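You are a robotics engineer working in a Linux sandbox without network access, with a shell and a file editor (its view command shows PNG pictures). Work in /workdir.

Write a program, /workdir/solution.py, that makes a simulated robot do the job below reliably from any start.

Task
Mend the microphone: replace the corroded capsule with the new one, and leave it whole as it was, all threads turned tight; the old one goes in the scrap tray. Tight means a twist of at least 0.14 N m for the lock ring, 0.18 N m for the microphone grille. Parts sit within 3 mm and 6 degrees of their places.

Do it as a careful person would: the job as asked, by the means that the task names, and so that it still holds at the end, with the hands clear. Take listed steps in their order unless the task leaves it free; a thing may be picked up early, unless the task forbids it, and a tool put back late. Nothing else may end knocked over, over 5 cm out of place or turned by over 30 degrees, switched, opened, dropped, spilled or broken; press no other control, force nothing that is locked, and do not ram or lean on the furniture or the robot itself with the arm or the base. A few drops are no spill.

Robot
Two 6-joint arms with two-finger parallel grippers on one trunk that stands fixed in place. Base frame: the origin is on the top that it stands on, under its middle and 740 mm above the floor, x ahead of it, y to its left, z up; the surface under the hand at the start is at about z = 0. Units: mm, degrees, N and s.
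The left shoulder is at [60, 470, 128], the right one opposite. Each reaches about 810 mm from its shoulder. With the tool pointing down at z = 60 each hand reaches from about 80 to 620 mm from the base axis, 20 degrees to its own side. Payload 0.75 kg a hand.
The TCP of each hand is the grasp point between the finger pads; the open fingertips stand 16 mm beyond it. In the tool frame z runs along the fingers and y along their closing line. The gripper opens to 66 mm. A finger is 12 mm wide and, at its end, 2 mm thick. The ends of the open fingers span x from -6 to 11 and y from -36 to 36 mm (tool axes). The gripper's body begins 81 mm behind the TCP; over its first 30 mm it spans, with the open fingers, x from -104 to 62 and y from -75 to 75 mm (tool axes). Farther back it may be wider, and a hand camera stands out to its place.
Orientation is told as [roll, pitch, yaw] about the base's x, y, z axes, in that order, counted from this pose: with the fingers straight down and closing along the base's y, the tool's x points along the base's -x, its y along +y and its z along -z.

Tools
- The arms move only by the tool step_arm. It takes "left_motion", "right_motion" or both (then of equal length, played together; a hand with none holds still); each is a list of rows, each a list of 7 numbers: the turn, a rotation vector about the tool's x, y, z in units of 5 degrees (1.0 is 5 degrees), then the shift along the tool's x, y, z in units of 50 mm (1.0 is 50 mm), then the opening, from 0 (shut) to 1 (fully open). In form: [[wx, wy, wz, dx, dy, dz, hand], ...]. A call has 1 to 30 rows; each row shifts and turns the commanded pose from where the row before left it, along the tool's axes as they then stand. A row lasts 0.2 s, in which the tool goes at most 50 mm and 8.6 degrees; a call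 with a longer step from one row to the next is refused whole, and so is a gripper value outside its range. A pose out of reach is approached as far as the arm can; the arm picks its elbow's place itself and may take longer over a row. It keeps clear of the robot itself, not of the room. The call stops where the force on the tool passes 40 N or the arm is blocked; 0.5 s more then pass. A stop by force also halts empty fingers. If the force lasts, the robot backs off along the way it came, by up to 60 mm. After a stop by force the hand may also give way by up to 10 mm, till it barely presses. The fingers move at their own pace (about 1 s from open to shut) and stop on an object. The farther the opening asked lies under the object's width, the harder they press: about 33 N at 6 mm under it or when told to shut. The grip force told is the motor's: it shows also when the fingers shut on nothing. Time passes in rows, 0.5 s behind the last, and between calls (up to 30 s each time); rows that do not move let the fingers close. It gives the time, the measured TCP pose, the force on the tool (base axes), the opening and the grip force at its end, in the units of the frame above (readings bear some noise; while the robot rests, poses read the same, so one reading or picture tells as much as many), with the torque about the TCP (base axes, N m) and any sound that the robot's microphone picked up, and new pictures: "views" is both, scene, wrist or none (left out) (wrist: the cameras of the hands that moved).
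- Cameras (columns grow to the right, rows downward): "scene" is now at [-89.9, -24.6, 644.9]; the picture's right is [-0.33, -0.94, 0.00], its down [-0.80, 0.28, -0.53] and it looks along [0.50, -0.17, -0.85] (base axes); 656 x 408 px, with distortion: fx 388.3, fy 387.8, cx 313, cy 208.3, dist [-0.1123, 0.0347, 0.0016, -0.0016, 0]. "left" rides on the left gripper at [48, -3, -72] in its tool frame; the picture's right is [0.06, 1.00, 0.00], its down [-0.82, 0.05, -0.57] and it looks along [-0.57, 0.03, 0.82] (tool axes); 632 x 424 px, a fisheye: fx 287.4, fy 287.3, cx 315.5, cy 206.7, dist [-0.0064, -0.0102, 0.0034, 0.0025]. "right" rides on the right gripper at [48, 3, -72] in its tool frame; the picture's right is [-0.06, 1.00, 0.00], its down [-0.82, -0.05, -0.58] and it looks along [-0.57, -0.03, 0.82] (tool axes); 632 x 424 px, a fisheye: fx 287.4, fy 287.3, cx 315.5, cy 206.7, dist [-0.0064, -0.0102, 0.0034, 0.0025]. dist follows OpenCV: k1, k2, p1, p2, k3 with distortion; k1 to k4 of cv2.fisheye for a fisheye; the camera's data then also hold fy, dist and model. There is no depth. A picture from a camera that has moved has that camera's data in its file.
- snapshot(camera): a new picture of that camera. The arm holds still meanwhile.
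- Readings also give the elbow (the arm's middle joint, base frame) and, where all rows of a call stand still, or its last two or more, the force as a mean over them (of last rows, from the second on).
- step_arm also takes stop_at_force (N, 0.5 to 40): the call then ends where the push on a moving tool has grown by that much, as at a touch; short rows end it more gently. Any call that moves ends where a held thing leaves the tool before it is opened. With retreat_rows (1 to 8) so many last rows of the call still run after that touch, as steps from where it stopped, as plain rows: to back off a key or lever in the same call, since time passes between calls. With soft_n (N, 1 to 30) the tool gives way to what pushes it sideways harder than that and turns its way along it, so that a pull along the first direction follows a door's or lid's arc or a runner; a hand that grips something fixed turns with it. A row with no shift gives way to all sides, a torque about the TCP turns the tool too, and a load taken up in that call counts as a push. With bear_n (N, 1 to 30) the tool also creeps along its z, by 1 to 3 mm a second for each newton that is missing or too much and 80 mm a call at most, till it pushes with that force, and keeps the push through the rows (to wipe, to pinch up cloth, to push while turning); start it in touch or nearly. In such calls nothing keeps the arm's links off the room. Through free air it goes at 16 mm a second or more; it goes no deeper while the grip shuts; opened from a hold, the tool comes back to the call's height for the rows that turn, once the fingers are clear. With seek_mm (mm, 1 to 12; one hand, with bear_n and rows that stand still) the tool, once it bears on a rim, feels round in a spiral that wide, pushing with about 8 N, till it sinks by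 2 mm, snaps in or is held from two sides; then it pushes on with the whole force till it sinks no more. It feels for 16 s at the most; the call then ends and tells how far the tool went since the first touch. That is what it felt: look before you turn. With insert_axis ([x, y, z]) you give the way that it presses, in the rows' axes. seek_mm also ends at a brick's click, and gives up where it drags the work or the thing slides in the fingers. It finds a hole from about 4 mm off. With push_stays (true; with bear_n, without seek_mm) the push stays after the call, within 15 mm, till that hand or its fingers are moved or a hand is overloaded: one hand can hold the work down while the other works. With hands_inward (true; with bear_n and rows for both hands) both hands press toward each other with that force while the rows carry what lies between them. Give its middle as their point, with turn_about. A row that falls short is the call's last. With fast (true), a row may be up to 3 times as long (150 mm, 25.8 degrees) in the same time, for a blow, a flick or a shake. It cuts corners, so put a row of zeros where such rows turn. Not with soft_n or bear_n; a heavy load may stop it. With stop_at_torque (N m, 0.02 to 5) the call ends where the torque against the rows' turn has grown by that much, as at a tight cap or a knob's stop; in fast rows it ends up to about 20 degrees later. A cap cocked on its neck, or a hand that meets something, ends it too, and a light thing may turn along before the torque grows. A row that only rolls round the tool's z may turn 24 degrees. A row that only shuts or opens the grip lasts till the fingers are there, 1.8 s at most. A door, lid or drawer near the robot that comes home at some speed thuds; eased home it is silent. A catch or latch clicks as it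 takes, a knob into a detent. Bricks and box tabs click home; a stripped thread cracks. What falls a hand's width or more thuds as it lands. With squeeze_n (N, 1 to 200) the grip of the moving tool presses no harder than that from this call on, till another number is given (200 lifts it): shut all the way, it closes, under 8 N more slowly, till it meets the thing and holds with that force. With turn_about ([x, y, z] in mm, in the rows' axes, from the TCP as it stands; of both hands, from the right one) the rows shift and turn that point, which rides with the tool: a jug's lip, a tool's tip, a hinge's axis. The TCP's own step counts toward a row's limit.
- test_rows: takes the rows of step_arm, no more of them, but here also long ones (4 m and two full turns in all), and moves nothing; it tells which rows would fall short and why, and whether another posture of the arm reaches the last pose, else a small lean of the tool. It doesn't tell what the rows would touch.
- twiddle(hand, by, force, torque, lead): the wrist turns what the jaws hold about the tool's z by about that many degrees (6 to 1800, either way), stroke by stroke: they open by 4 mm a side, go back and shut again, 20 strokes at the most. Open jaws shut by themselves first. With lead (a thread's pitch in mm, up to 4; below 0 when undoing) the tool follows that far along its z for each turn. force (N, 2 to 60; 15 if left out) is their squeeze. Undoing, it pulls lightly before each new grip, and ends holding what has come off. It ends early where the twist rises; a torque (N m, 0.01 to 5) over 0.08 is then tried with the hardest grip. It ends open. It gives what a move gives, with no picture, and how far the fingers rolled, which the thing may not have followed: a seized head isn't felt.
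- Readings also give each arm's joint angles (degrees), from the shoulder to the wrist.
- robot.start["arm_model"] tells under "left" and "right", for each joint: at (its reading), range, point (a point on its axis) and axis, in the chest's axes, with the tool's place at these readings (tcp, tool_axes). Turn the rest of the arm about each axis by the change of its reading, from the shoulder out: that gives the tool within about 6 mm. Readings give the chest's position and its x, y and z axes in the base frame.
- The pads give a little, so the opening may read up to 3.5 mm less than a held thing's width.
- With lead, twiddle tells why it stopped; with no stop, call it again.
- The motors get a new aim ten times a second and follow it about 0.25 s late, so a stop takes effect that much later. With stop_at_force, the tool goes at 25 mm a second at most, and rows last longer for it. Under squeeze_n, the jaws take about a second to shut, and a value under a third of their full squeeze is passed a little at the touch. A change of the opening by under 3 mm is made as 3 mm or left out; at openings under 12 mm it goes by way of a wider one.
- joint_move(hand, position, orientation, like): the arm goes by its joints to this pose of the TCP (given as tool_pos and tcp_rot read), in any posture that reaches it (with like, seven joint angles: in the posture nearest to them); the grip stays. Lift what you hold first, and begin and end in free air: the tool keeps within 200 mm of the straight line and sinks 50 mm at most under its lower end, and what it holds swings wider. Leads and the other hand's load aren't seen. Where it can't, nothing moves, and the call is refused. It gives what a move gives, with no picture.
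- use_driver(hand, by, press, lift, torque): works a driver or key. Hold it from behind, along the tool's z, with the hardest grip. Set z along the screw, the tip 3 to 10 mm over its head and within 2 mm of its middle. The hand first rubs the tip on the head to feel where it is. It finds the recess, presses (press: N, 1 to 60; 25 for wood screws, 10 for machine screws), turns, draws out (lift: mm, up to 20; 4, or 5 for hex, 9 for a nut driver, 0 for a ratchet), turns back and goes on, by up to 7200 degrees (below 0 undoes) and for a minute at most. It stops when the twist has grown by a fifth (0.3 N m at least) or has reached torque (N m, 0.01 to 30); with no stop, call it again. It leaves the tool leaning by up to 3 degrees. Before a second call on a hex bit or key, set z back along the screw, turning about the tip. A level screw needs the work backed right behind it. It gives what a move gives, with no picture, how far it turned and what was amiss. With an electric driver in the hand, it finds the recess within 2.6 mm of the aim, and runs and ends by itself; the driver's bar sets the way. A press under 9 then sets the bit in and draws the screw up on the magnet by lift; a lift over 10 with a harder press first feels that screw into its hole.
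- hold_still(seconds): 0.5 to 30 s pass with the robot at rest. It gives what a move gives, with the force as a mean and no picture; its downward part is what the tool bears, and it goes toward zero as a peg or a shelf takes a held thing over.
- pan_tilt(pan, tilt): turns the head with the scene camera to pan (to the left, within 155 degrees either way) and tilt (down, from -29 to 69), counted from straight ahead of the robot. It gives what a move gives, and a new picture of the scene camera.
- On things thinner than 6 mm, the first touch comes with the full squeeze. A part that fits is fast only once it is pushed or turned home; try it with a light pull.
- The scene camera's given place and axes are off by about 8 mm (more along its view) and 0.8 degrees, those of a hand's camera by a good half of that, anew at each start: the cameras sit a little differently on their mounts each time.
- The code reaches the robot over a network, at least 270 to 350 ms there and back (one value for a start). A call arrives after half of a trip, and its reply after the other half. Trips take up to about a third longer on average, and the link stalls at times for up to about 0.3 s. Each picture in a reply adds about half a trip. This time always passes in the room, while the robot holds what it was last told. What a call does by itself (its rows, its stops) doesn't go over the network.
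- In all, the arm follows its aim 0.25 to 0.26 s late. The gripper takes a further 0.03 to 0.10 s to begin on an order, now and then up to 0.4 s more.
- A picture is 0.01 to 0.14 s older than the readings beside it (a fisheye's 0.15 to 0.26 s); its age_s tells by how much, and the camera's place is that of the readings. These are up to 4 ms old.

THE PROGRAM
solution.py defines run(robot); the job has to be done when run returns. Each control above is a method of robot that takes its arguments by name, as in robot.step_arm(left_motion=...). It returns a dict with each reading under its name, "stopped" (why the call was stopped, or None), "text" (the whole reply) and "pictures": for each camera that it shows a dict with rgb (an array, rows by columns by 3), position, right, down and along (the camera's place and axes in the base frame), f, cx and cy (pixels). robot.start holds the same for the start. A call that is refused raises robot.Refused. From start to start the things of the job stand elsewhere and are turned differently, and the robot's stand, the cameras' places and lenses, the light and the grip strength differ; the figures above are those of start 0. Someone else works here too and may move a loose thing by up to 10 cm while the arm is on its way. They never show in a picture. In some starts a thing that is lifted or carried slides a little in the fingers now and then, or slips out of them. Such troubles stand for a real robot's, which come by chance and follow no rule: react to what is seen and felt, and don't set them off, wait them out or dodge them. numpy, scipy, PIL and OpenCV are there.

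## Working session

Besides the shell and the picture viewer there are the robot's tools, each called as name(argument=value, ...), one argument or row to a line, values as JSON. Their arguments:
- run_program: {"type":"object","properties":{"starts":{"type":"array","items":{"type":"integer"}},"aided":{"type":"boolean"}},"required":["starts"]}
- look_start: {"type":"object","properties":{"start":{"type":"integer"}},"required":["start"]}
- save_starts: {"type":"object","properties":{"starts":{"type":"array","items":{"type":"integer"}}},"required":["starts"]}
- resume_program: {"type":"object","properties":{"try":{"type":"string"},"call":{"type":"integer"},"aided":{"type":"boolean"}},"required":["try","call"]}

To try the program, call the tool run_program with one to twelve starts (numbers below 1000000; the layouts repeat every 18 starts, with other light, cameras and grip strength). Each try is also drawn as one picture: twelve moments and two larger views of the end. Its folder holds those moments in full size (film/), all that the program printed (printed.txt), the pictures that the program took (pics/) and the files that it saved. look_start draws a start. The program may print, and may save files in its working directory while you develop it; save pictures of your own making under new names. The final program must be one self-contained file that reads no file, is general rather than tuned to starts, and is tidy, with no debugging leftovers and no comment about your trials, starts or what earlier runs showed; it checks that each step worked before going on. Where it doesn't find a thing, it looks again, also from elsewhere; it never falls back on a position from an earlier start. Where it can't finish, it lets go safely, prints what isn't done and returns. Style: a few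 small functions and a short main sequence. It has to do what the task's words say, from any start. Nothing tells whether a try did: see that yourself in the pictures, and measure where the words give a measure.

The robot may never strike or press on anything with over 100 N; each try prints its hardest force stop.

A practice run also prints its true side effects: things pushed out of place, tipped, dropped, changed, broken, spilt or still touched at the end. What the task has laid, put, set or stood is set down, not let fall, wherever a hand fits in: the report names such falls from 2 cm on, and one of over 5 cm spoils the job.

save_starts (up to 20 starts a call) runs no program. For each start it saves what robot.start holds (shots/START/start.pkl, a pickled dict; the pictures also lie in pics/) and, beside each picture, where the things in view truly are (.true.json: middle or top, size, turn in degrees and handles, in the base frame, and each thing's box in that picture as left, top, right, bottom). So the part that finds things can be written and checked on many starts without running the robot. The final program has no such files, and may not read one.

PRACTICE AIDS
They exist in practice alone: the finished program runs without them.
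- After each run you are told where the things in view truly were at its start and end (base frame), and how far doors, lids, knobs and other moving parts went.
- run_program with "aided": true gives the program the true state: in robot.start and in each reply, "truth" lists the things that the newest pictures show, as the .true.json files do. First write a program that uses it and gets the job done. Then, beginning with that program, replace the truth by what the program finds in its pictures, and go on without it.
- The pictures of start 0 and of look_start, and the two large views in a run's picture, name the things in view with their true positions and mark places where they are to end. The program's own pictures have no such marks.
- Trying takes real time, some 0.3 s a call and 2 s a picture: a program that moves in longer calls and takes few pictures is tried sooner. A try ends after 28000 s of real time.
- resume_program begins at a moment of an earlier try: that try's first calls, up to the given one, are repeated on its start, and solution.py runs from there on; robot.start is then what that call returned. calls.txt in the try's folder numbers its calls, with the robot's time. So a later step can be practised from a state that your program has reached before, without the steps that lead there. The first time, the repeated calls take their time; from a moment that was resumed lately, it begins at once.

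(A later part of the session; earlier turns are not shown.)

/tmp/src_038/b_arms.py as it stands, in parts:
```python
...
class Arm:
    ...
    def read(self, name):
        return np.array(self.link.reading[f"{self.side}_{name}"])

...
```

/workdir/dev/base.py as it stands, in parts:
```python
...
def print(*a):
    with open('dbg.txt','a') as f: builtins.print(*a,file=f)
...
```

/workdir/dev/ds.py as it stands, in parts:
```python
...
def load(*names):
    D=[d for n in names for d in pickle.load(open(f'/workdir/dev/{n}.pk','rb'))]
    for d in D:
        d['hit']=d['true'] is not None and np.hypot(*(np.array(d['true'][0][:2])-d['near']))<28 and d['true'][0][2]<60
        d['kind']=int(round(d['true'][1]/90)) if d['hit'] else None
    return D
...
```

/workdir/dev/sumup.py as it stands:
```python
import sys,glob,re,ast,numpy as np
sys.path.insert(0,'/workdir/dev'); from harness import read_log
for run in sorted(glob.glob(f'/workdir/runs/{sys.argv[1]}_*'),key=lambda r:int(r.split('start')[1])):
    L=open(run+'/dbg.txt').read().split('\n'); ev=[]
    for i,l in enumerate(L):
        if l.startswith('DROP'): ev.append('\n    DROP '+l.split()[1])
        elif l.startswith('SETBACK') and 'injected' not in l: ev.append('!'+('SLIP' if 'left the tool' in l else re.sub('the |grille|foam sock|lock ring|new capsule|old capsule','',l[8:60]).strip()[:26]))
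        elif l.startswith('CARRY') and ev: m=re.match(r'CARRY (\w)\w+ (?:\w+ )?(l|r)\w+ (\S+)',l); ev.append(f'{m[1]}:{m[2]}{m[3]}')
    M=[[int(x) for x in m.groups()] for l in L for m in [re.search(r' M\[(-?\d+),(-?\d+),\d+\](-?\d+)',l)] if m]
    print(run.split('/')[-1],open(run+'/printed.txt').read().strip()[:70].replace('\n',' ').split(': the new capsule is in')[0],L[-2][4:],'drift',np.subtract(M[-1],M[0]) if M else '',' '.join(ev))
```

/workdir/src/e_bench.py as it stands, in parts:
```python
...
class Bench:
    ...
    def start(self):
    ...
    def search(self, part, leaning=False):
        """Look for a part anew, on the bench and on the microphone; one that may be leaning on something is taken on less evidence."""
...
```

run_program(
  starts=[2006,2009,2002,2003],
  aided=true,
)

```text
start 2006: the program ran to its end; ended at 2101 s after 1125 calls; force stops 1, the hardest at 45 N; side effects: none; picture: runs/049_start2006/film.png
truly, at the start (base frame, mm): desk microphone middle [288.0, -8.0, 60.0], turned -115.0 degrees; new capsule middle [132.0, 38.0, 18.0], turned -101.0 degrees; microphone grille middle [288.0, -8.0, 134.0], turned -115.0 degrees; scrap tray top [270.0, -186.0, 4.0], turned -76.0 degrees; scrap tray middle [270.0, -186.0, 15.0], turned -76.0 degrees; microphone leaflet middle [532.0, -31.0, 133.0], turned -96.0 degrees; microphone board middle [277.0, 235.0, 11.0], turned -83.0 degrees; teal t-shirt middle [522.0, -352.0, 44.0], its own corners (two of the hem, then the upper outer ends) [[428.0, -360.0, 4.0], [532.0, -334.0, 2.0], [441.0, -481.0, 12.0], [453.0, -293.0, 1.0]], the middle of its top edge [632.0, -384.0, 4.0], 12% lying open; blue plug middle [449.0, 296.0, 15.0], turned 49.0 degrees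; blue plug middle [487.0, 296.0, 15.0], turned 42.0 degrees; red plug middle [521.0, 296.0, 15.0], turned 42.0 degrees; red plug middle [559.0, 296.0, 15.0], turned 76.0 degrees; blue patch lead middle [468.0, 393.0, 11.0]
truly, at the end (base frame, mm): desk microphone middle [285.0, -8.0, 60.0], turned -112.0 degrees; new capsule middle [285.0, -9.0, 127.0], turned -127.0 degrees; foam sock middle [137.0, -159.0, 15.0], turned -92.0 degrees; lock ring middle [285.0, -11.0, 138.0], turned -140.0 degrees; microphone grille middle [140.0, -42.0, 34.0], turned -24.0 degrees; corroded capsule middle [269.0, -185.0, 22.0], turned -133.0 degrees; scrap tray top [270.0, -186.0, 4.0], turned -76.0 degrees; microphone board middle [277.0, 235.0, 11.0], turned -83.0 degrees; scrap tray middle [270.0, -186.0, 15.0], turned -76.0 degrees; blue plug middle [449.0, 296.0, 15.0], turned 49.0 degrees; blue patch lead middle [468.0, 393.0, 11.0]; blue plug middle [487.0, 296.0, 15.0], turned 42.0 degrees; teal t-shirt middle [522.0, -352.0, 44.0], its own corners (two of the hem, then the upper outer ends) [[428.0, -360.0, 4.0], [532.0, -334.0, 2.0], [441.0, -481.0, 12.0], [453.0, -293.0, 1.0]], the middle of its top edge [632.0, -384.0, 4.0], 12% lying open; red plug middle [521.0, 296.0, 15.0], turned 42.0 degrees; red patch lead middle [540.0, 392.0, 11.0]; short lead board middle [540.0, 360.0, 5.0], turned -90.0 degrees
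Not done: the lock ring can't be brought to its place: a move was stopped: stopped in row 2 (right hand): the force on the tool passed its limit at 45 N (the readings are from after the stop); the commanded pose is now the measured one

start 2009: the program ran to its end; ended at 1045 s after 603 calls; force stops 0; side effects: none; picture: runs/049_start2009/film.png
truly, at the start (base frame, mm): desk microphone middle [209.0, 9.0, 60.0], turned -80.0 degrees; new capsule middle [195.0, 172.0, 29.0], turned -92.0 degrees; microphone grille middle [209.0, 9.0, 134.0], turned -80.0 degrees; scrap tray top [242.0, -187.0, 4.0], turned -87.0 degrees; scrap tray middle [242.0, -187.0, 15.0], turned -87.0 degrees; microphone board middle [257.0, 220.0, 11.0], turned -92.0 degrees; microphone leaflet middle [540.0, 3.0, 133.0], turned -91.0 degrees; blue plug middle [449.0, 296.0, 15.0], turned 49.0 degrees; blue plug middle [487.0, 296.0, 15.0], turned 42.0 degrees; red plug middle [521.0, 296.0, 15.0], turned 42.0 degrees; teal t-shirt middle [522.0, -352.0, 44.0], its own corners (two of the hem, then the upper outer ends) [[428.0, -360.0, 4.0], [532.0, -334.0, 2.0], [441.0, -481.0, 12.0], [453.0, -293.0, 1.0]], the middle of its top edge [632.0, -384.0, 4.0], 12% lying open; red plug middle [559.0, 296.0, 15.0], turned 76.0 degrees; blue patch lead middle [468.0, 393.0, 11.0]; short lead board middle [540.0, 360.0, 5.0], turned -90.0 degrees; orange plug middle [593.0, 296.0, 15.0], turned 54.0 degrees; red patch lead middle [540.0, 392.0, 11.0]
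truly, at the end (base frame, mm): desk microphone middle [209.0, 9.0, 60.0], turned -79.0 degrees; new capsule middle [209.0, 9.0, 127.0], turned -130.0 degrees; foam sock middle [94.0, 139.0, 15.0], turned -111.0 degrees; lock ring middle [424.0, 53.0, 7.0], turned 97.0 degrees; microphone grille middle [278.0, 177.0, 43.0], turned -7.0 degrees; corroded capsule middle [239.0, -197.0, 22.0], turned -46.0 degrees; scrap tray top [239.0, -197.0, 4.0], turned -86.0 degrees; microphone leaflet middle [540.0, 3.0, 133.0], turned -91.0 degrees; blue plug middle [449.0, 296.0, 15.0], turned 49.0 degrees; blue plug middle [487.0, 296.0, 15.0], turned 42.0 degrees; red plug middle [521.0, 296.0, 15.0], turned 42.0 degrees; red plug middle [559.0, 296.0, 15.0], turned 76.0 degrees; microphone board middle [256.0, 224.0, 11.0], turned -93.0 degrees; orange plug middle [593.0, 296.0, 15.0], turned 54.0 degrees; orange plug middle [631.0, 296.0, 15.0], turned 153.0 degrees; scrap tray middle [239.0, -197.0, 15.0], turned -86.0 degrees
Not done: the lock ring can't be brought to its place: a place is out of reach

start 2002: the program ran to its end; ended at 1348 s after 719 calls; force stops 0; side effects: none; picture: runs/049_start2002/film.png
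truly, at the start (base frame, mm): desk microphone middle [218.0, -63.0, 60.0], turned -99.0 degrees; new capsule middle [123.0, 104.0, 12.0], turned -102.0 degrees; microphone grille middle [218.0, -63.0, 134.0], turned -99.0 degrees; scrap tray top [223.0, -235.0, 4.0], turned -98.0 degrees; scrap tray middle [223.0, -235.0, 15.0], turned -98.0 degrees; blue patch lead middle [468.0, 343.0, 11.0]; red patch lead middle [540.0, 342.0, 11.0]; teal t-shirt middle [522.0, -402.0, 44.0], its own corners (two of the hem, then the upper outer ends) [[428.0, -410.0, 4.0], [532.0, -383.0, 2.0], [441.0, -531.0, 12.0], [453.0, -343.0, 1.0]], the middle of its top edge [632.0, -434.0, 4.0], 12% lying open; short lead board middle [540.0, 310.0, 5.0], turned -90.0 degrees; blue plug middle [449.0, 246.0, 15.0], turned 49.0 degrees; blue plug middle [487.0, 246.0, 15.0], turned 42.0 degrees; orange patch lead middle [612.0, 343.0, 11.0]; microphone leaflet middle [556.0, -69.0, 133.0], turned -80.0 degrees; red plug middle [521.0, 246.0, 15.0], turned 42.0 degrees; red plug middle [559.0, 246.0, 15.0], turned 76.0 degrees; orange plug middle [593.0, 246.0, 15.0], turned 54.0 degrees
truly, at the end (base frame, mm): desk microphone middle [218.0, -63.0, 60.0], turned -99.0 degrees; new capsule middle [218.0, -63.0, 127.0], turned -79.0 degrees; foam sock middle [304.0, -369.0, 15.0], turned -148.0 degrees; lock ring middle [428.0, 48.0, 18.0], turned -92.0 degrees; microphone grille middle [112.0, -159.0, 34.0], turned -38.0 degrees; corroded capsule middle [221.0, -237.0, 22.0], turned -108.0 degrees; scrap tray top [223.0, -235.0, 4.0], turned -98.0 degrees; scrap tray middle [223.0, -235.0, 15.0], turned -98.0 degrees; microphone board middle [285.0, 170.0, 11.0], turned -90.0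 degrees; blue plug middle [449.0, 246.0, 15.0], turned 49.0 degrees; blue patch lead middle [468.0, 343.0, 11.0]; blue plug middle [487.0, 246.0, 15.0], turned 42.0 degrees; teal t-shirt middle [521.0, -401.0, 39.0], its own corners (two of the hem, then the upper outer ends) [[426.0, -410.0, 4.0], [533.0, -383.0, 2.0], [444.0, -533.0, 13.0], [453.0, -343.0, 1.0]], the middle of its top edge [632.0, -434.0, 4.0], 12% lying open; red plug middle [521.0, 246.0, 15.0], turned 42.0 degrees; red patch lead middle [540.0, 342.0, 11.0]; short lead board middle [540.0, 310.0, 5.0], turned -90.0 degrees
Not done: the lock ring can't be found

start 2003: the program ran to its end; ended at 928 s after 524 calls; force stops 0; side effects: none; picture: runs/049_start2003/film.png
truly, at the start (base frame, mm): desk microphone middle [171.0, -5.0, 60.0], turned -60.0 degrees; new capsule middle [135.0, 172.0, 18.0], turned -145.0 degrees; microphone grille middle [171.0, -5.0, 134.0], turned -60.0 degrees; scrap tray top [278.0, -196.0, 4.0], turned -81.0 degrees; scrap tray middle [278.0, -196.0, 15.0], turned -81.0 degrees; microphone board middle [285.0, 211.0, 11.0], turned -89.0 degrees; blue plug middle [449.0, 296.0, 15.0], turned 49.0 degrees; microphone leaflet middle [544.0, -5.0, 133.0], turned -90.0 degrees; blue plug middle [487.0, 296.0, 15.0], turned 42.0 degrees; red plug middle [521.0, 296.0, 15.0], turned 42.0 degrees; teal t-shirt middle [522.0, -352.0, 44.0], its own corners (two of the hem, then the upper outer ends) [[428.0, -360.0, 4.0], [532.0, -334.0, 2.0], [441.0, -481.0, 12.0], [453.0, -293.0, 1.0]], the middle of its top edge [632.0, -384.0, 4.0], 12% lying open; red plug middle [559.0, 296.0, 15.0], turned 76.0 degrees; blue patch lead middle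 [468.0, 393.0, 11.0]; orange plug middle [593.0, 296.0, 15.0], turned 54.0 degrees; short lead board middle [540.0, 360.0, 5.0], turned -90.0 degrees; red patch lead middle [540.0, 392.0, 11.0]
truly, at the end (base frame, mm): desk microphone middle [171.0, -5.0, 60.0], turned -59.0 degrees; new capsule middle [171.0, -6.0, 127.0], turned -160.0 degrees; foam sock middle [307.0, -64.0, 15.0], turned -80.0 degrees; lock ring middle [170.0, -6.0, 138.0], turned 68.0 degrees; microphone grille middle [115.0, -140.0, 34.0], turned 12.0 degrees; corroded capsule middle [278.0, -196.0, 22.0], turned -79.0 degrees; scrap tray top [278.0, -196.0, 4.0], turned -81.0 degrees; scrap tray middle [278.0, -196.0, 15.0], turned -81.0 degrees; microphone board middle [285.0, 211.0, 11.0], turned -89.0 degrees; blue plug middle [449.0, 296.0, 15.0], turned 49.0 degrees; blue patch lead middle [468.0, 393.0, 11.0]; blue plug middle [487.0, 296.0, 15.0], turned 42.0 degrees; teal t-shirt middle [522.0, -352.0, 44.0], its own corners (two of the hem, then the upper outer ends) [[428.0, -360.0, 4.0], [532.0, -334.0, 2.0], [441.0, -481.0, 12.0], [453.0, -293.0, 1.0]], the middle of its top edge [632.0, -384.0, 4.0], 12% lying open; red plug middle [521.0, 296.0, 15.0], turned 42.0 degrees; red patch lead middle [540.0, 392.0, 11.0]; short lead board middle [540.0, 360.0, 5.0], turned -90.0 degrees
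Not done: the lock ring can't be found
```

```bash
cd /workdir && python dev/sumup.py 049 | cut -c1-330; for s in 2006 2003; do echo == $s; grep -A400 "DROP" runs/049_start$s/dbg.txt | grep -E "DROP|pressed|mounted lock ring 0|CARRY|SETBACK|^      \[" | sed -E 's/ (M|N|F|G|O)\[[^ ]*//g; s/ Tz.*//' | awk '/^      \[/{last=$0; if (prev!="L") print; prev="L"; next} {prev="x"; print}' | cut -c1-120 | head -70; done
```

```text
049_start2002 Not done: the lock ring can't be found calls 719 sim 1348.3 cpu 45 drift [0 0 0] 
    DROP lock l:r0 
    DROP lock o:r0 n:l90 n:l45 n:l-15 l:r45 l:r135 l:r45 l:r0 
    DROP lock
049_start2003 Not done: the lock ring can't be found calls 524 sim 927.7 cpu 32 drift [0 0 1] 
    DROP lock o:r0 n:l0 l:l135 l:l45 l:l0 
    DROP lock
049_start2006 Not done: the lock ring can't be brought to its place: a move was stop calls 1125 sim 2100.7 cpu 81 drift [-3  0  3] 
    DROP lock o:r-15 n:r0 l:r0 
    DROP lock !no hand can get at !no hand can get at !no hand can get at l:r30 !hand met something on its  l:r30 !hand met something on its  l:l-30 !isn't where it was l:l135 !no hand pose suits l:l135 l:l45 l:r-30 !fingers missed l:r-45 l:r0 
    DROP lock l:r135 !a move was stopped: stoppe
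049_start2009 Not done: the lock ring can't be brought to its place: a place is out  calls 603 sim 1044.8 cpu 33 drift [0 0 1] 
    DROP lock o:r0 !scrap tray isn't where it  o:r0 o:r0 !scrap tray isn't where it  o:r0 o:r0 !scrap tray isn't where it  o:r0 o:r0 !scrap tray isn't where it  o:r0 o:r0 !scrap tray isn't where it  o:r0 o:r0 !scrap tray isn't where it  o:r0 o:r0 n:l0 l:r135 !hand met something on its  l:r135 !hand met something on its  l:r180 l
    DROP lock !a place is out of reach !a place is out of reach !a place is out of reach !a place is out of reach !a place is out of reach !a place is out of reach !a place is out of reach !a place is out of reach !a place is out of reach
== 2006
DROP lock ring [287.43 -16.72 169.32] aside 6.1
SETBACK injected
      [171] 204_right R[252,-112,7]82
CARRY old capsule right -15 [288.  -4. 109.] [0. 0. 1.] -> [ 272. -184.    4.] [0. 0. 1.]
      [197] 233_right R[252,-112,7]82
CARRY new capsule right 0 [134.94  38.32   0.24] [0. 0. 1.] -> [287.57  -6.85 109.  ] [0. 0. 1.]
      [237] 276_right R[252,-112,7]82
CARRY lock ring right 0 [ 255.77 -111.46    1.02] [0. 0. 1.] -> [287.36  -7.11 114.7 ] [0. 0. 1.]
      [269] 310_right R[252,-112,7]82
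DROP lock ring [277.65  -7.7  178.71] aside 6.7
SETBACK injected
      [281] 323_right R[219,-22,15]-59/151
SETBACK no hand can get at the lock ring
      [307] 351_right R[219,-22,15]-59/151
SETBACK no hand can get at the lock ring
      [319] 364_right R[219,-22,15]-59/151
SETBACK no hand can get at the lock ring
      [331] 377_right R[219,-22,15]-59/151
CARRY lock ring right 30 [221.52 -20.8    6.28] [0. 0. 1.] -> [ 156. -240.    0.] [0. 0. 1.]
      [341] 387_right R[219,-22,15]-59/151
SETBACK the hand met something on its way to the lock ring
      [347] 394_right R[219,-22,15]-59/151
CARRY lock ring right 30 [222.01 -20.43   5.31] [0. 0. 1.] -> [ 156. -240.    0.] [0. 0. 1.]
      [359] 407_right R[219,-22,15]-59/151
SETBACK the hand met something on its way to the lock ring
      [366] 414_right R[219,-22,15]-59/151
CARRY lock ring left -30 [221.5  -20.39   5.67] [0. 0. 1.] -> [168.  80.   0.] [0. 0. 1.]
      [379] 428_left R[219,-22,15]-59/151
SETBACK the lock ring isn't where it was
      [405] 455_left R[169,75,7]-126/180
CARRY lock ring left 135 [171.55  75.6   15.52] [ 0.  0. -1.] -> [139.1  105.59  19.  ] [-0.95  0.32  0.  ]
      [417] 468_left R[169,75,7]-126/180
SETBACK no hand pose suits the lock ring
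      [424] 475_left R[169,75,7]-127/180
CARRY lock ring left 135 [171.55  76.53  15.52] [ 0.  0. -1.] -> [127.08 149.52  19.  ] [-0.94  0.33  0.  ]
      [428] 479_left R[117,152,83]-109/90
CARRY lock ring left 45 [127.65 149.18  19.  ] [-0.95  0.31  0.  ] -> [128. 148.   0.] [0. 0. 1.]
      [439] 490_left R[117,152,18]-109/90
CARRY lock ring right -30 [128.04 146.63   0.07] [0. 0. 1.] -> [ 156. -240.    0.] [0. 0. 1.]
      [472] 525_right R[126,147,7]-133
SETBACK the fingers missed the lock ring
      [486] 539_left R[100,191,7]-137
CARRY lock ring right -45 [102.17 191.51   0.26] [0. 0. 1.] -> [  92. -220.    0.] [0. 0. 1.]
      [519] 574_right R[100,191,7]-137
CARRY lock ring right 0 [  91.56 -218.51    0.  ] [0. 0. 1.] -> [288.   -8.  114.7] [0. 0. 1.]
      [545] 601_right R[89,-219,7]-109
DROP lock ring [290.77 -12.07 197.64] aside 6.0
SETBACK injected
      [559] 615_right R[285,-8,138]-138/25
   mounted lock ring 0 likeness 0.63 edges 0.4 [-1.02  0.5   4.37]
      [610] 668_right R[285,-8,138]-138/25
   mounted lock ring 0 likeness 0.67 edges 0.39 [-0.58  0.29  4.06]
[673] pressed t=1272 r p=[286.4  -6.  154.9] tw=0 F=[-0.6  0.8 12.1]
      [680] 740_right R[285,-9,138]-141/21
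   mounted lock ring 0 likeness 0.68 edges 0.35 [-1.64  0.86  2.36]
[692] pressed t=1296 r p=[288.   -6.4 163.2] tw=90 F=[ 1.3  3.4 10.8]
      [698] 758_right R[285,-9,138]-139/25
   mounted lock ring 0 likeness 1.09 edges 0.3 [-0.96 -1.93  4.48]
[708] pressed t=1316 r p=[287.   -6.7 163. ] tw=45 F=[ 2.   6.4 19.7]
      [714] 775_right R[285,-9,138]-140/25
   mounted lock ring 0 likeness 1.08 edges 0.4 [ 0.75  0.25 -0.11]
[727] pressed t=1341 r p=[286.2  -6.6 155.5] tw=-45 F=[-4.2 -8.   9.4]
      [734] 795_right R[285,-11,138]-140/29
   mounted lock ring 0 likeness 0.68 edges 0.28 [-0.09  0.28  4.17]
      [745] 806_right R[285,-11,138]-140/29
   mounted lock ring 0 likeness 1.05 edges 0.4 [ 3.35 -1.66  1.5 ]
      [782] 844_right R[285,-11,138]-140/29
   mounted lock ring 0 likeness 1.06 edges 0.4 [ 3.34 -1.62  1.62]
CARRY lock ring right 135 [143.91 -49.61  13.5 ] [ 0.  0. -1.] -> [  89.1  -213.08   19.  ] [ 0.39 -0.92  0.  ]
      [835] 899_right R[285,-11,138]-140/29
== 2003
DROP lock ring [163.14  -1.01 187.49] aside 5.1
SETBACK injected
      [156] 187_right R[123,67,7]19/180
CARRY old capsule right 0 [164.  -4. 109.] [0. 0. 1.] -> [ 272. -196.    4.] [0. 0. 1.]
      [182] 216_right R[123,67,7]19/180
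CARRY new capsule left 0 [129.54 172.33  -0.13] [0. 0. 1.] -> [164.59  -5.67 109.  ] [0. 0. 1.]
      [219] 256_left R[123,67,7]19/180
CARRY lock ring left 135 [117.28  66.86  14.99] [ 0.  0. -1.] -> [226.63 212.5   27.5 ] [-0.88  0.47  0.  ]
      [245] 284_left R[123,67,7]19/180
CARRY lock ring left 45 [231.85 218.04  27.5 ] [-0.87  0.5   0.  ] -> [232.  224.    8.5] [0. 0. 1.]
      [263] 303_left R[229,222,27]62/90
CARRY lock ring left 0 [232.61 223.3    9.46] [0. 0. 1.] -> [165.57  -5.45 114.7 ] [0. 0. 1.]
      [296] 339_left R[238,224,16]83
DROP lock ring [159.8   -1.29 175.8 ] aside 5.8
SETBACK injected
      [316] 360_left R[167,-3,140]66/42
   mounted lock ring 0 likeness 0.59 edges 0.25 [ 2.48 -0.6   1.15]
      [368] 415_right R[167,-3,140]66/42
   mounted lock ring 0 likeness 0.74 edges 0.34 [ 1.84 -0.39 -7.65]
[406] pressed t=730 r p=[164.8  -5.7 148.9] tw=0 F=[0.7 0.5 2.5]
      [413] 462_right R[166,-5,141]72/42
   mounted lock ring 0 likeness 0.52 edges 0.43 [ 2.11 -0.37 13.26]
[420] pressed t=748 r p=[167.8  -6.8 165.5] tw=90 F=[ 1.5  1.7 12.1]
      [426] 476_right R[167,-6,140]78/39
   mounted lock ring 0 likeness 0.69 edges 0.38 [ 0.62  2.88 -3.79]
[437] pressed t=768 r p=[168.   -6.  155.6] tw=45 F=[ 2.3  0.5 17.9]
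      [444] 494_right R[170,-7,138]66/27
   mounted lock ring 0 likeness 0.64 edges 0.32 [1.44 1.01 0.22]
[455] pressed t=791 r p=[164.5  -4.2 164. ] tw=-45 F=[ 2.7  5.3 11.9]
      [461] 512_right R[170,-6,138]68/25
   mounted lock ring 0 likeness 1.0 edges 0.35 [-0.04  0.07 -2.27]
      [472] 523_right
   mounted lock ring 0 likeness 1.01 edges 0.44 [-2.96  0.65  0.14]
      [508] 561_right R[170,-6,138]68/25
   mounted lock ring 0 likeness 0.97 edges 0.32 [-3.01  0.63 -6.43]
```

```bash
cd /workdir && cat > /tmp/slips.py <<'EOF'
import glob,re
seen=set(); starts=set()
for f in sorted(glob.glob('runs/0[2-4]*_start*/dbg.txt')):
    L=open(f).read().split('\n'); st=f.split('start')[1].split('/')[0]
    if sum(l.startswith('CARRY') for l in L)>=7: starts.add(st)
    for i,l in enumerate(L):
        if l.startswith('SETBACK') and ('left the tool' in l or 'slipped out' in l):
            c=[x for x in L[:i] if x.startswith('CARRY')]
            if not c: continue
            side=re.search(r'\((left|right) hand',l)
            s=[x for x in L[i:i+3] if 'setback' in x and (not side or f' {side[1][0]} p=' in x)]
            M=[re.search(r' M\[[^\]]*\]',x) for x in L[:i]]; M=[m[0] for m in M if m]
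            print(f.split('/')[1],' '.join(c[-1].split()[1:3]),'#',len(c),re.search(r'p=\[[^\]]*\]',s[0])[0] if s else '',M[-1] if M else '')
print(len(starts))
EOF
python /tmp/slips.py | tail -50
```

```text
024_start0 foam sock # 8 p=[  98.4 -168.5   23. ]  M[266,-10,60]
024_start0 foam sock # 9 p=[  99.2 -168.4   23.7]  M[266,-10,60]
024_start0 foam sock # 16 p=[  94.4 -169.5   23. ]  M[266,-10,60]
024_start0 foam sock # 17 p=[  93.4 -170.3   24.2]  M[266,-10,60]
024_start1 foam sock # 7 p=[284.  207.6  30.7]  M[207,54,60]
025_start4 foam sock # 9 p=[207.8 -64.2 148.6]  M[216,-64,60]
026_start0 foam sock # 8 p=[  96.  -171.4   23.7]  M[276,-8,60]
026_start0 foam sock # 10 p=[318.2  88.4  24. ]  M[276,-8,60]
026_start1 foam sock # 7 p=[283.4 210.1  31.4]  M[211,51,60]
026_start11 foam sock # 7 p=[277.3 177.   31.2]  M[196,12,60]
026_start12 foam sock # 8 p=[232.3 252.5  31.5]  M[177,0,60]
026_start2 foam sock # 7 p=[170.8  12.8 210.4]  M[172,16,60]
026_start2 foam sock # 8 p=[240.  216.2  33. ]  M[172,16,60]
026_start2 foam sock # 10 p=[262.  228.9  40.5]  M[172,16,60]
026_start6 foam sock # 2 p=[ 297.7 -248.7  203. ]  M[300,-15,60]
026_start6 foam sock # 5 p=[ 295.4 -242.5   46.9]  M[300,-15,60]
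026_start9 foam sock # 9 p=[294.2 -43.5  26.6]  M[152,-82,60]
033_start0 grille right # 1 p=[209.1 -40.2 199.3]  M[270,-6,60]
033_start2 new capsule # 5 p=[224.4 168.6 205.2]  M[179,17,60]
035_start18 grille left # 24 p=[284.3 260.8 101.1]  M[275,-6,60]
035_start30 foam sock # 2 p=[302.5  66.4 203.9]  M[180,2,60]
035_start30 lock ring # 10 p=[300.2  65.1 160. ]  M[180,2,60]
037_start1001 foam sock # 2 p=[211.8   7.8 209.2]  M[209,9,60]
037_start1017 grille right # 1 p=[155.3 -84.  189.6]  M[152,-82,60]
037_start1019 foam sock # 2 p=[210.1   7.5 163.1]  M[209,9,60]
045_start2005 new capsule # 6 p=[155.5 227.5 137.3]  M[174,61,60]
47
```

```bash
cd /workdir && grep -A130 "DROP" runs/049_start2009/dbg.txt | grep -vE "rest |^\[[0-9]+\] (setback|entry|closed)" | sed -E 's/ (M|N|F|G)\[[^ ]*//g; s/ Tz.*//' | cut -c1-140 | head -50; echo ...; grep -A60 "DROP" runs/049_start2009/dbg.txt | tail -45 | grep -vE "rest |^\[[0-9]+\] (entry|closed)" | cut -c1-170 | head -20
```

```text
DROP lock ring [212.6   -0.45 195.19] aside 6.5
SETBACK injected
      [177] 209_left O[209,9,127]-81
fixtures [212.   8.   0.] 0.8677497 [ 244. -188.    0.] 0.7904914
   blob [ 252. -224.    0.] 0.60953313
      [190] 224_right R[250,-219,11]-120/180
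      [194] 228_right R[250,-219,11]-120/180
      [198] 233_right R[250,-219,11]-120/180 O[209,9,127]-81
REST lock ring 198 3 near [ 252. -224.] est 1.58 [ 251.18 -220.4    11.84] [ 0.  0. -1.] true ([250.0, -219.0, 11.0], 180)
   inspect lock ring [ 252. -224.    0.] -> 1.58 [ 251.18 -220.4    19.34] [ 0.  0. -1.]
CARRY old capsule right 0 [212.   8. 109.] [0. 0. 1.] -> [ 244. -188.    4.] [0. 0. 1.]
      [201] 236_right R[250,-219,11]-120/180 O[209,9,127]-81
   mic [210.44   7.75] moved [-1.56 -0.25] 0.92
   mounted old capsule 0 likeness 0.28 edges 0.52 [-0.48  0.23  2.25]
      [213] 249_right R[250,-219,11]-120/180 O[242,-187,89]-51
   in hand old capsule 0.56 shift [-4.19 -0.    1.92] pitch -2.9 ('true-tcp', array([ -2.65,   3.32, -17.95]), 0)
   tray 0.6833333333333333 0.2
SETBACK the scrap tray isn't where it was
      [214] 250_right R[250,-219,11]-120/180 O[242,-188,88]-51
   in hand old capsule 0.57 shift [-5.73  0.03  2.83] pitch -4.3 ('true-tcp', array([ -2.55,   2.52, -18.65]), 0)
fixtures [212.   8.   0.] 0.85690916 [ 244. -188.    0.] 0.72349447
CARRY old capsule right 0 [210.44   7.75 109.  ] [0. 0. 1.] -> [ 124. -112.    0.] [0. 0. 1.]
      [226] 263_right R[250,-219,11]-120/180 O[124,-110,85]-71
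   in hand old capsule 0.42 shift [-2.39  1.03 -1.03] pitch -4.3 ('true-tcp', array([ -1.58,   3.61, -19.  ]), 0)
[230] lowered 0.8 t=411 r p=[ 124.4 -113.5   37. ] tw=-2 F=[ 0.1  0.2 11.3]
      [233] 270_right R[250,-219,11]-120/180 O[123,-110,18]-71
   part old capsule score 0.91 flipped 0.46 [ 124.59 -110.81    0.  ] [0. 0. 1.] moved [0.59 1.19]
CARRY old capsule right 0 [ 124.59 -110.81    0.  ] [0. 0. 1.] -> [ 244. -188.    4.] [0. 0. 1.]
      [234] 271_right R[250,-219,11]-120/180 O[123,-110,18]-71
   part old capsule score 1.09 flipped 0.5 [ 124.62 -110.71    0.  ] [0. 0. 1.] moved [0.03 0.1 ]
      [244] 282_right R[250,-219,11]-120/180 O[242,-187,89]-51
   in hand old capsule 0.54 shift [-0.88  1.12 -2.1 ] pitch -3.7 ('true-tcp', array([ -2.23,   0.18, -19.44]), 0)
   tray 0.65 0.21666666666666667
SETBACK the scrap tray isn't where it was
      [245] 283_right R[250,-219,11]-120/180 O[242,-188,89]-51
   in hand old capsule 0.57 shift [ 0.24  0.93 -1.36] pitch -0.6 ('true-tcp', array([ -2.13,  -0.61, -19.13]), 0)
fixtures [212.   8.   0.] 0.87013674 [ 244. -188.    0.] 0.7004357
CARRY old capsule right 0 [ 124.62 -110.71    0.  ] [0. 0. 1.] -> [ 124. -112.    0.] [0. 0. 1.]
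      [257] 296_right R[250,-219,11]-120/180 O[123,-111,84]-71/1
   in hand old capsule 0.47 shift [ 3.9   1.03 -5.45] pitch 0.3 ('true-tcp', array([ -1.84,   0.34, -19.64]), 1)
[261] lowered 0.0 t=463 r p=[ 124.7 -111.6   37.6] tw=-2 F=[1.2 1.9 4.7]
      [264] 304_right R[250,-219,11]-120/180 O[123,-112,18]-72
   part old capsule score 1.07 flipped 0.43 [ 124.36 -112.15    0.  ] [0. 0. 1.] moved [ 0.36 -0.15]
CARRY old capsule right 0 [ 124.36 -112.15    0.  ] [0. 0. 1.] -> [ 244. -188.    4.] [0. 0. 1.]
      [265] 305_right R[250,-219,11]-120/180 O[123,-112,18]-72
   part old capsule score 1.08 flipped 0.47 [ 124.6 -111.7    0. ] [0. 0. 1.] moved [0.23 0.45]
      [273] 313_right R[250,-219,11]-120/180 O[243,-186,89]-51/1
   in hand old capsule 0.7 shift [-2.74  0.41  0.83] pitch -3.5 ('true-tcp', array([ -1.61,   1.88, -16.33]), 1)
   tray 0.7166666666666667 0.2
SETBACK the scrap tray isn't where it was
...
   part old capsule score 1.07 flipped 0.43 [ 124.36 -112.15    0.  ] [0. 0. 1.] moved [ 0.36 -0.15]
CARRY old capsule right 0 [ 124.36 -112.15    0.  ] [0. 0. 1.] -> [ 244. -188.    4.] [0. 0. 1.]
      [265] 305_right M[209,9,60]-79 N[195,172,29]-92 F[94,139,15]-111 R[250,-219,11]-120/180 G[279,174,43]-6 O[123,-112,18]-72
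   part old capsule score 1.08 flipped 0.47 [ 124.6 -111.7    0. ] [0. 0. 1.] moved [0.23 0.45]
      [273] 313_right M[209,9,60]-79 N[195,172,29]-92 F[94,139,15]-111 R[250,-219,11]-120/180 G[279,174,43]-6 O[243,-186,89]-51/1
   in hand old capsule 0.7 shift [-2.74  0.41  0.83] pitch -3.5 ('true-tcp', array([ -1.61,   1.88, -16.33]), 1)
   tray 0.7166666666666667 0.2
--
DROP lock ring [216.61   7.89 189.27] aside 4.4
SETBACK injected
[585] setback t=1011 l p=[230.8 334.6 261.9] tw=-35 F=[-0.3 -0.3 -0.3] Tz=0.03 w=40.6 g=0.0  
[585] setback t=1011 r p=[216.6   7.9 189.3] tw=-4 F=[ 3.2 11.7  3.2] Tz=-0.03 w=0.0 g=11.2  
      [586] 640_right M[209,9,60]-79 N[209,9,127]-130 F[94,139,15]-111 R[424,53,7]97/180 G[278,177,43]-7 O[239,-197,22]-46
fixtures [212.   8.   0.] 0.84627306 [ 240. -196.    0.] 0.8384321
   blob [404.  48.   0.] 0.2354446
      [601] 656_left M[209,9,60]-79 N[209,9,127]-130 R[424,53,7]97/180 G[278,177,43]-7 O[239,-197,22]-46
SETBACK a place is out of reach
[601] setback t=1042 l p=[447.3  96.9 118.9] tw=-88 F=[ 8.7 -9.1  1. ] Tz=0.04 w=40.6 g=0.0  
[601] setback t=1042 r p=[ 232.2 -332.9  264.3] tw=30 F=[1.9 1.8 1.2] Tz=-0.02 w=54.9 g=0.0  
SETBACK a place is out of reach
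```

```bash
cd /workdir && for f in runs/04[59]_start*/dbg.txt runs/03[6-8]_start*/dbg.txt; do awk -v f=$(echo $f | cut -d/ -f2) '/^      \[/{r=""; for(i=1;i<=NF;i++) if ($i ~ /^R\[/) r=$i; n=$1" "$2} /mounted lock ring 8/{a=$6" "$8} /mounted lock ring 16/{print f, n, r, "r8:", a, "r16:", $6, $8, $9,$10,$11,$12}' $f; done | cut -c1-130 | head -70; python - <<'EOF'
import pickle
s=pickle.load(open('/workdir/shots/0/start.pkl','rb')); m=s['arm_model']['left']; print(m['at'],m['range'])
EOF
```

```text
045_start2003 [374] 423_right R[177,-11,138]-180/19 r8: 1.1 0.25 r16: 1.1 0.25 [ 0.66 -0.16 12.29]
045_start2003 [411] 462_right R[177,-11,138]-180/19 r8: 1.1 0.25 r16: 1.1 0.24 [ 0.61 -0.14 12.43]
045_start2009 [182] 217_left R[205,3,140]81/44 r8: 0.62 0.34 r16: 0.61 0.4 [ 0.28 0.12 15.6
045_start2009 [218] 256_left R[205,3,140]81/44 r8: 0.52 0.44 r16: 0.57 0.4 [ 0.16 0.07 16.4
045_start2009 [230] 269_left R[207,7,138]71/29 r8: 1.04 0.29 r16: 1.01 0.27 [-0.01 0.02 12.17] 
045_start2009 [255] 296_left R[207,7,138]71/29 r8: 0.83 0.35 r16: 0.97 0.3 [-1.63 -0.75 18.65] 
049_start2002 [171] 205_right R[217,-64,138]77/28 r8: 1.04 0.22 r16: 1.04 0.22 [-1.74 0.78 8.68] 
049_start2002 [217] 255_right R[217,-64,138]77/28 r8: 1.02 0.21 r16: 1.02 0.2 [-1.69 0.78 8.18] 
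049_start2002 [522] 575_right R[428,48,18]-92/90 r8: 0.74 0.51 r16: 0.47 0.35 [-0.03 0.01 10.78] 
049_start2002 [577] 633_right R[428,48,18]-92/90 r8: 0.65 0.43 r16: 0.45 0.32 [ 0.4 -0.17 10.76]
049_start2002 [595] 651_right R[428,48,18]-92/90 r8: 0.79 0.53 r16: 0.53 0.43 [ 0.63 -0.28 10.77]
049_start2002 [613] 670_right R[428,48,18]-92/90 r8: 0.82 0.46 r16: 0.47 0.35 [-0.46 -1.02 13.1 ]
049_start2002 [632] 689_right R[428,48,18]-92/90 r8: 0.79 0.46 r16: 0.52 0.33 [-0.56 -0.22 11.29] 
049_start2002 [649] 706_right R[428,48,18]-92/90 r8: 0.68 0.4 r16: 0.55 0.31 [ 0.08 -0.21 9.76]
049_start2002 [672] 730_right R[428,48,18]-92/90 r8: 0.59 0.28 r16: 0.39 0.31 [ 0.07 -0.03 10.92]
049_start2002 [715] 775_right R[428,48,18]-92/90 r8: 0.71 0.49 r16: 0.47 0.32 [-0.3 0.1 10.71] 
049_start2003 [344] 390_right R[167,-3,140]66/42 r8: 0.51 0.33 r16: 0.48 0.32 [ 1.04 -0.25 13.67]
049_start2003 [393] 441_right R[167,-3,140]66/42 r8: 0.43 0.34 r16: 0.43 0.42 [ 1.82 -0.38 14.97]
049_start2003 [413] 462_right R[166,-5,141]72/42 r8: 0.43 0.4 r16: 0.43 0.39 [ 2.25 -0.39 19.05]
049_start2003 [426] 476_right R[167,-6,140]78/39 r8: 0.55 0.35 r16: 0.49 0.39 [ 0.29 1.34 13.36]
049_start2003 [444] 494_right R[170,-7,138]66/27 r8: 0.62 0.34 r16: 0.58 0.3 [ 1.47 1.03 19.24]
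049_start2003 [461] 512_right R[170,-6,138]68/25 r8: 1.0 0.35 r16: 1.0 0.41 [-0.1 0.15 -0.05] 
049_start2003 [484] 536_right R[170,-6,138]68/25 r8: 1.03 0.32 r16: 1.01 0.33 [-1.72 0.38 14.98] 
049_start2003 [520] 573_right R[170,-6,138]68/25 r8: 1.03 0.36 r16: 1.03 0.37 [-2.7 0.57 11.13] 
049_start2006 [586] 643_right R[285,-8,138]-138/25 r8: 0.61 0.42 r16: 0.83 0.28 [ 1.37 -0.68 17.6
049_start2006 [660] 720_right R[285,-8,138]-138/25 r8: 0.67 0.4 r16: 0.92 0.34 [ 2.37 -1.2 14.51]
049_start2006 [680] 740_right R[285,-9,138]-141/21 r8: 0.71 0.34 r16: 1.02 0.48 [ 2.82 -1.49 14.08]
049_start2006 [698] 758_right R[285,-9,138]-139/25 r8: 1.12 0.4 r16: 1.12 0.4 [-1.05 -2.12 11.16] 
049_start2006 [714] 775_right R[285,-9,138]-140/25 r8: 1.1 0.25 r16: 1.1 0.25 [0.87 0.28 8.94] 
049_start2006 [734] 795_right R[285,-11,138]-140/29 r8: 0.66 0.3 r16: 0.65 0.35 [-0.36 1.11 5.83] 
049_start2006 [757] 819_right R[285,-11,138]-140/29 r8: 1.09 0.45 r16: 1.09 0.42 [ 3.23 -1.6 8.86]
049_start2006 [831] 895_right R[285,-11,138]-140/29 r8: 1.09 0.39 r16: 1.09 0.43 [ 3.14 -1.52 9.31]
049_start2006 [873] 938_right R[285,-11,138]-140/29 r8: 1.09 0.38 r16: 1.09 0.39 [ 3.25 -1.49 8.57]
049_start2006 [948] 1014_right R[285,-11,138]-140/29 r8: 1.11 0.4 r16: 1.11 0.45 [ 3.34 -1.78 8.83]
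049_start2006 [970] 1037_right R[286,-10,138]-137/29 r8: 0.7 0.42 r16: 0.58 0.38 [-1.6 0.74 17.98] 
049_start2006 [986] 1053_right R[285,-11,138]-139/30 r8: 0.71 0.4 r16: 0.7 0.34 [1.51 2.96 9.87] 
049_start2006 [1003] 1070_right R[285,-10,138]-136/25 r8: 1.11 0.28 r16: 1.03 0.33 [-0.02 -0.01 10.65] 
049_start2006 [1024] 1091_right R[285,-11,138]-140/29 r8: 0.68 0.35 r16: 0.7 0.32 [-0.09 0.3 6.19] 
049_start2006 [1047] 1115_right R[285,-11,138]-140/29 r8: 0.82 0.25 r16: 1.01 0.26 [ 2.23 -1.12 15.26]
049_start2006 [1121] 1190_right R[285,-11,138]-140/29 r8: 1.11 0.41 r16: 1.06 0.44 [ 3.14 -1.5 11.92]
038_start37 [191] 228_left R[306,57,18]-51/90 r8: 0.38 0.3 r16: 0.38 0.3 [-0.09 -0.03 14.47] 
038_start37 [227] 267_left R[306,57,18]-51/90 r8: 0.36 0.31 r16: 0.38 0.3 [-0.09 -0.03 14.75] 
038_start37 [336] 383_left R[306,57,18]-51/90 r8: 0.74 0.38 r16: 0.36 0.29 [-0.05 -0.01 10.25] 
038_start37 [372] 421_left R[306,57,18]-51/90 r8: 0.7 0.44 r16: 0.48 0.28 [ 0.39 0.13 10.25]
038_start39 [171] 204_left R[150,42,139]102/36 r8: 1.0 0.26 r16: 0.43 0.22 [ 0.09 0.02 22.64]
038_start39 [245] 286_left R[150,42,139]102/36 r8: 0.99 0.26 r16: 0.5 0.25 [-0.01 -0. 22.41] 
038_start45 [436] 487_right R[292,-229,18]-165/90 r8: 0.73 0.36 r16: 0.3 0.23 [ 0.47 -0.12 13.64]
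038_start45 [513] 568_right R[292,-229,18]-165/90 r8: 0.63 0.31 r16: 0.29 0.29 [ 0.61 -0.13 13.71]
038_start45 [582] 639_right R[292,-237,18]-40/90 r8: 0.69 0.36 r16: 0.32 0.3 [ 0.39 -0.11 13.62]
038_start45 [608] 666_right R[292,-237,18]-40/90 r8: 0.7 0.38 r16: 0.26 0.28 [ 0.64 -0.1 14.11]
038_start45 [694] 755_right R[292,-237,18]-40/90 r8: 0.72 0.36 r16: 0.32 0.28 [ 0.36 -0.1 13.88]
038_start45 [756] 818_right R[290,-244,18]133/90 r8: 0.7 0.39 r16: 0.31 0.28 [ 0.64 -0.09 13.38]
038_start45 [839] 903_right R[290,-244,18]133/90 r8: 0.7 0.34 r16: 0.25 0.28 [ 0.81 -0.14 14.58]
038_start45 [864] 929_right R[290,-244,18]133/90 r8: 0.73 0.4 r16: 0.26 0.27 [ 0.24 -0.05 13.63]
038_start45 [949] 1016_right R[290,-244,18]133/90 r8: 0.73 0.38 r16: 0.28 0.27 [ 0.32 -0.07 13.39]
038_start45 [1022] 1090_right R[286,-248,18]-44/90 r8: 0.72 0.38 r16: 0.32 0.27 [ 0.46 -0.12 13.79]
038_start45 [1079] 1148_right R[286,-248,18]-44/90 r8: 0.72 0.41 r16: 0.28 0.26 [ 0.32 -0.08 13.93]
038_start45 [1182] 1253_right R[296,-311,18]-86/90 r8: 0.73 0.43 r16: 0.28 0.29 [ 0.6 -0.11 13.43]
038_start45 [1269] 1341_right R[296,-311,18]-86/90 r8: 0.72 0.41 r16: 0.32 0.25 [ 0.33 -0.09 12.9
038_start45 [1354] 1427_right R[296,-311,18]-86/90 r8: 0.7 0.38 r16: 0.29 0.31 [ 0.75 -0.15 14.32]
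[52.04, 19.49, 0.0, 53.81, 0.12, 107.67, 51.69] [[-175.0, 175.0], [-104.0, 70.0], [0.0, 0.0], [2.0, 178.0], [-175.0, 175.0], [-105.0, 126.0], [-175.0, 175.0]]
```

```bash
cd /workdir && grep -A75 "DROP" runs/049_start2002/dbg.txt | grep -vE "rest |REST|^\[[0-9]+\] (setback|entry)|mounted lock ring (8|16)" | sed -E 's/ (M|N|F|G)\[[^ ]*//g; s/ Tz=[^ ]*//' | cut -c1-140 | sed -n 22,56p
```

```text
      [213] 251_right R[217,-64,138]77/28 O[219,-63,127]-98
   inspect lock ring [ 292. -352.    0.] -> 0.36 [ 299.87 -366.9     5.48] [0. 0. 1.]
   blob [ 252. -460.    0.] 0.097889245
   blob [220.  96.   0.] 0.09524361
      [217] 255_right R[217,-64,138]77/28 O[219,-63,127]-98
   mic [210.2  -61.46] moved [-1.8  -1.46] 0.81
   mounted lock ring 0 likeness 1.01 edges 0.28 [-0.96  0.44  9.48]
[225] pressed t=449 r p=[211.5 -60.9 163.9] tw=-0 F=[ 2.   3.  10.9] w=28.0 g=0.1  
      [231] 270_right R[219,-62,137]67/21 O[219,-62,127]-98
   mic [210.27 -61.25] moved [0.07 0.21] 0.81
   mounted lock ring 0 likeness 1.1 edges 0.65 [-1.3   0.56 15.1 ]
CARRY lock ring right 0 [210.27 -61.25 111.5 ] [0. 0. 1.] -> [ 300. -140.    0.] [0. 0. 1.]
      [233] 272_right R[219,-62,137]67/21 O[219,-62,127]-98
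   mic [210.11 -61.06] moved [-0.16  0.2 ] 0.79
   mounted lock ring 0 likeness 1.1 edges 0.65 [-1.18  0.48 15.59]
      [240] 280_right R[219,-62,137]67/21 O[219,-62,127]-98
   mic [211.25 -61.63] moved [ 1.14 -0.57] 0.74
[243] closed on lock ring t=474 r p=[211.  -62.8 132.8] tw=-133 F=[ 2.2  6.1 -0.6] w=34.3 g=19.8  
[245] closed on lock ring t=476 r p=[211.1 -63.1 130.8] tw=-133 F=[0.8 1.7 0.7] w=33.9 g=19.8  
      [247] 287_right R[219,-62,152]66/12 O[218,-63,127]-98
[247] pulled, foot at -0.7 t=479 r p=[211.6 -61.1 145.2] tw=-133 F=[ 1.1  1.4 -3.2] w=33.9 g=20.1  
DROP lock ring [209.8  -69.25 170.78] aside 6.7
SETBACK injected
      [253] 293_right R[298,-90,18]49/90 O[218,-62,127]-97
fixtures [212. -60.   0.] 0.77385527 [ 216. -236.    0.] 0.79403126
   blob [296. -88.   0.] 0.45098153
      [268] 310_right R[298,-90,18]49/90 O[218,-62,127]-97
      [272] 314_right R[298,-90,18]49/90 O[218,-62,127]-97
      [276] 318_right R[298,-90,18]49/90 O[218,-62,127]-97
   inspect lock ring [296. -88.   0.] -> 0.93 [286.36 -82.82  16.85] [ 0.74 -0.68  0.  ]
CARRY old capsule right 0 [212. -60. 109.] [0. 0. 1.] -> [ 216. -236.    4.] [0. 0. 1.]
      [279] 321_right R[298,-90,18]49/90 O[218,-62,127]-97
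   mic [210.53 -61.2 ] moved [-1.47 -1.2 ] 0.95
   mounted old capsule 0 likeness 0.34 edges 0.78 [-0.79  0.3   0.06]
[283] closed on old capsule t=552 r p=[210.9 -61.1 146.7] tw=2 F=[-0.5 -0.4  4.8] w=20.6 g=19.2  
```

```bash
cd /workdir && python - <<'EOF'
import json,glob
t=json.load(open(glob.glob('shots/0/pics/*scene.true.json')[0])) if glob.glob('shots/0/pics/*scene.true.json') else json.load(open(glob.glob('shots/0/*scene*.true.json')[0]))
t=t if isinstance(t,list) else t.get('things',t)
for x in t:
    if 'leaf' in x['name']: print(x)
EOF
ls runs/049_start2002/film | tail -4
```

```text
{'name': 'microphone leaflet', 'centre': [497.0, -13.0, 133.0], 'size': [420.0, 193.0, 265.0], 'yaw': -95.0, 'tilt': 0, 'foot_top_z': [0.0, 265.0], 'box': [55, -2, 316, 199]}
08_839s.png
09_981s.png
10_1209s.png
11_1348s.png
```

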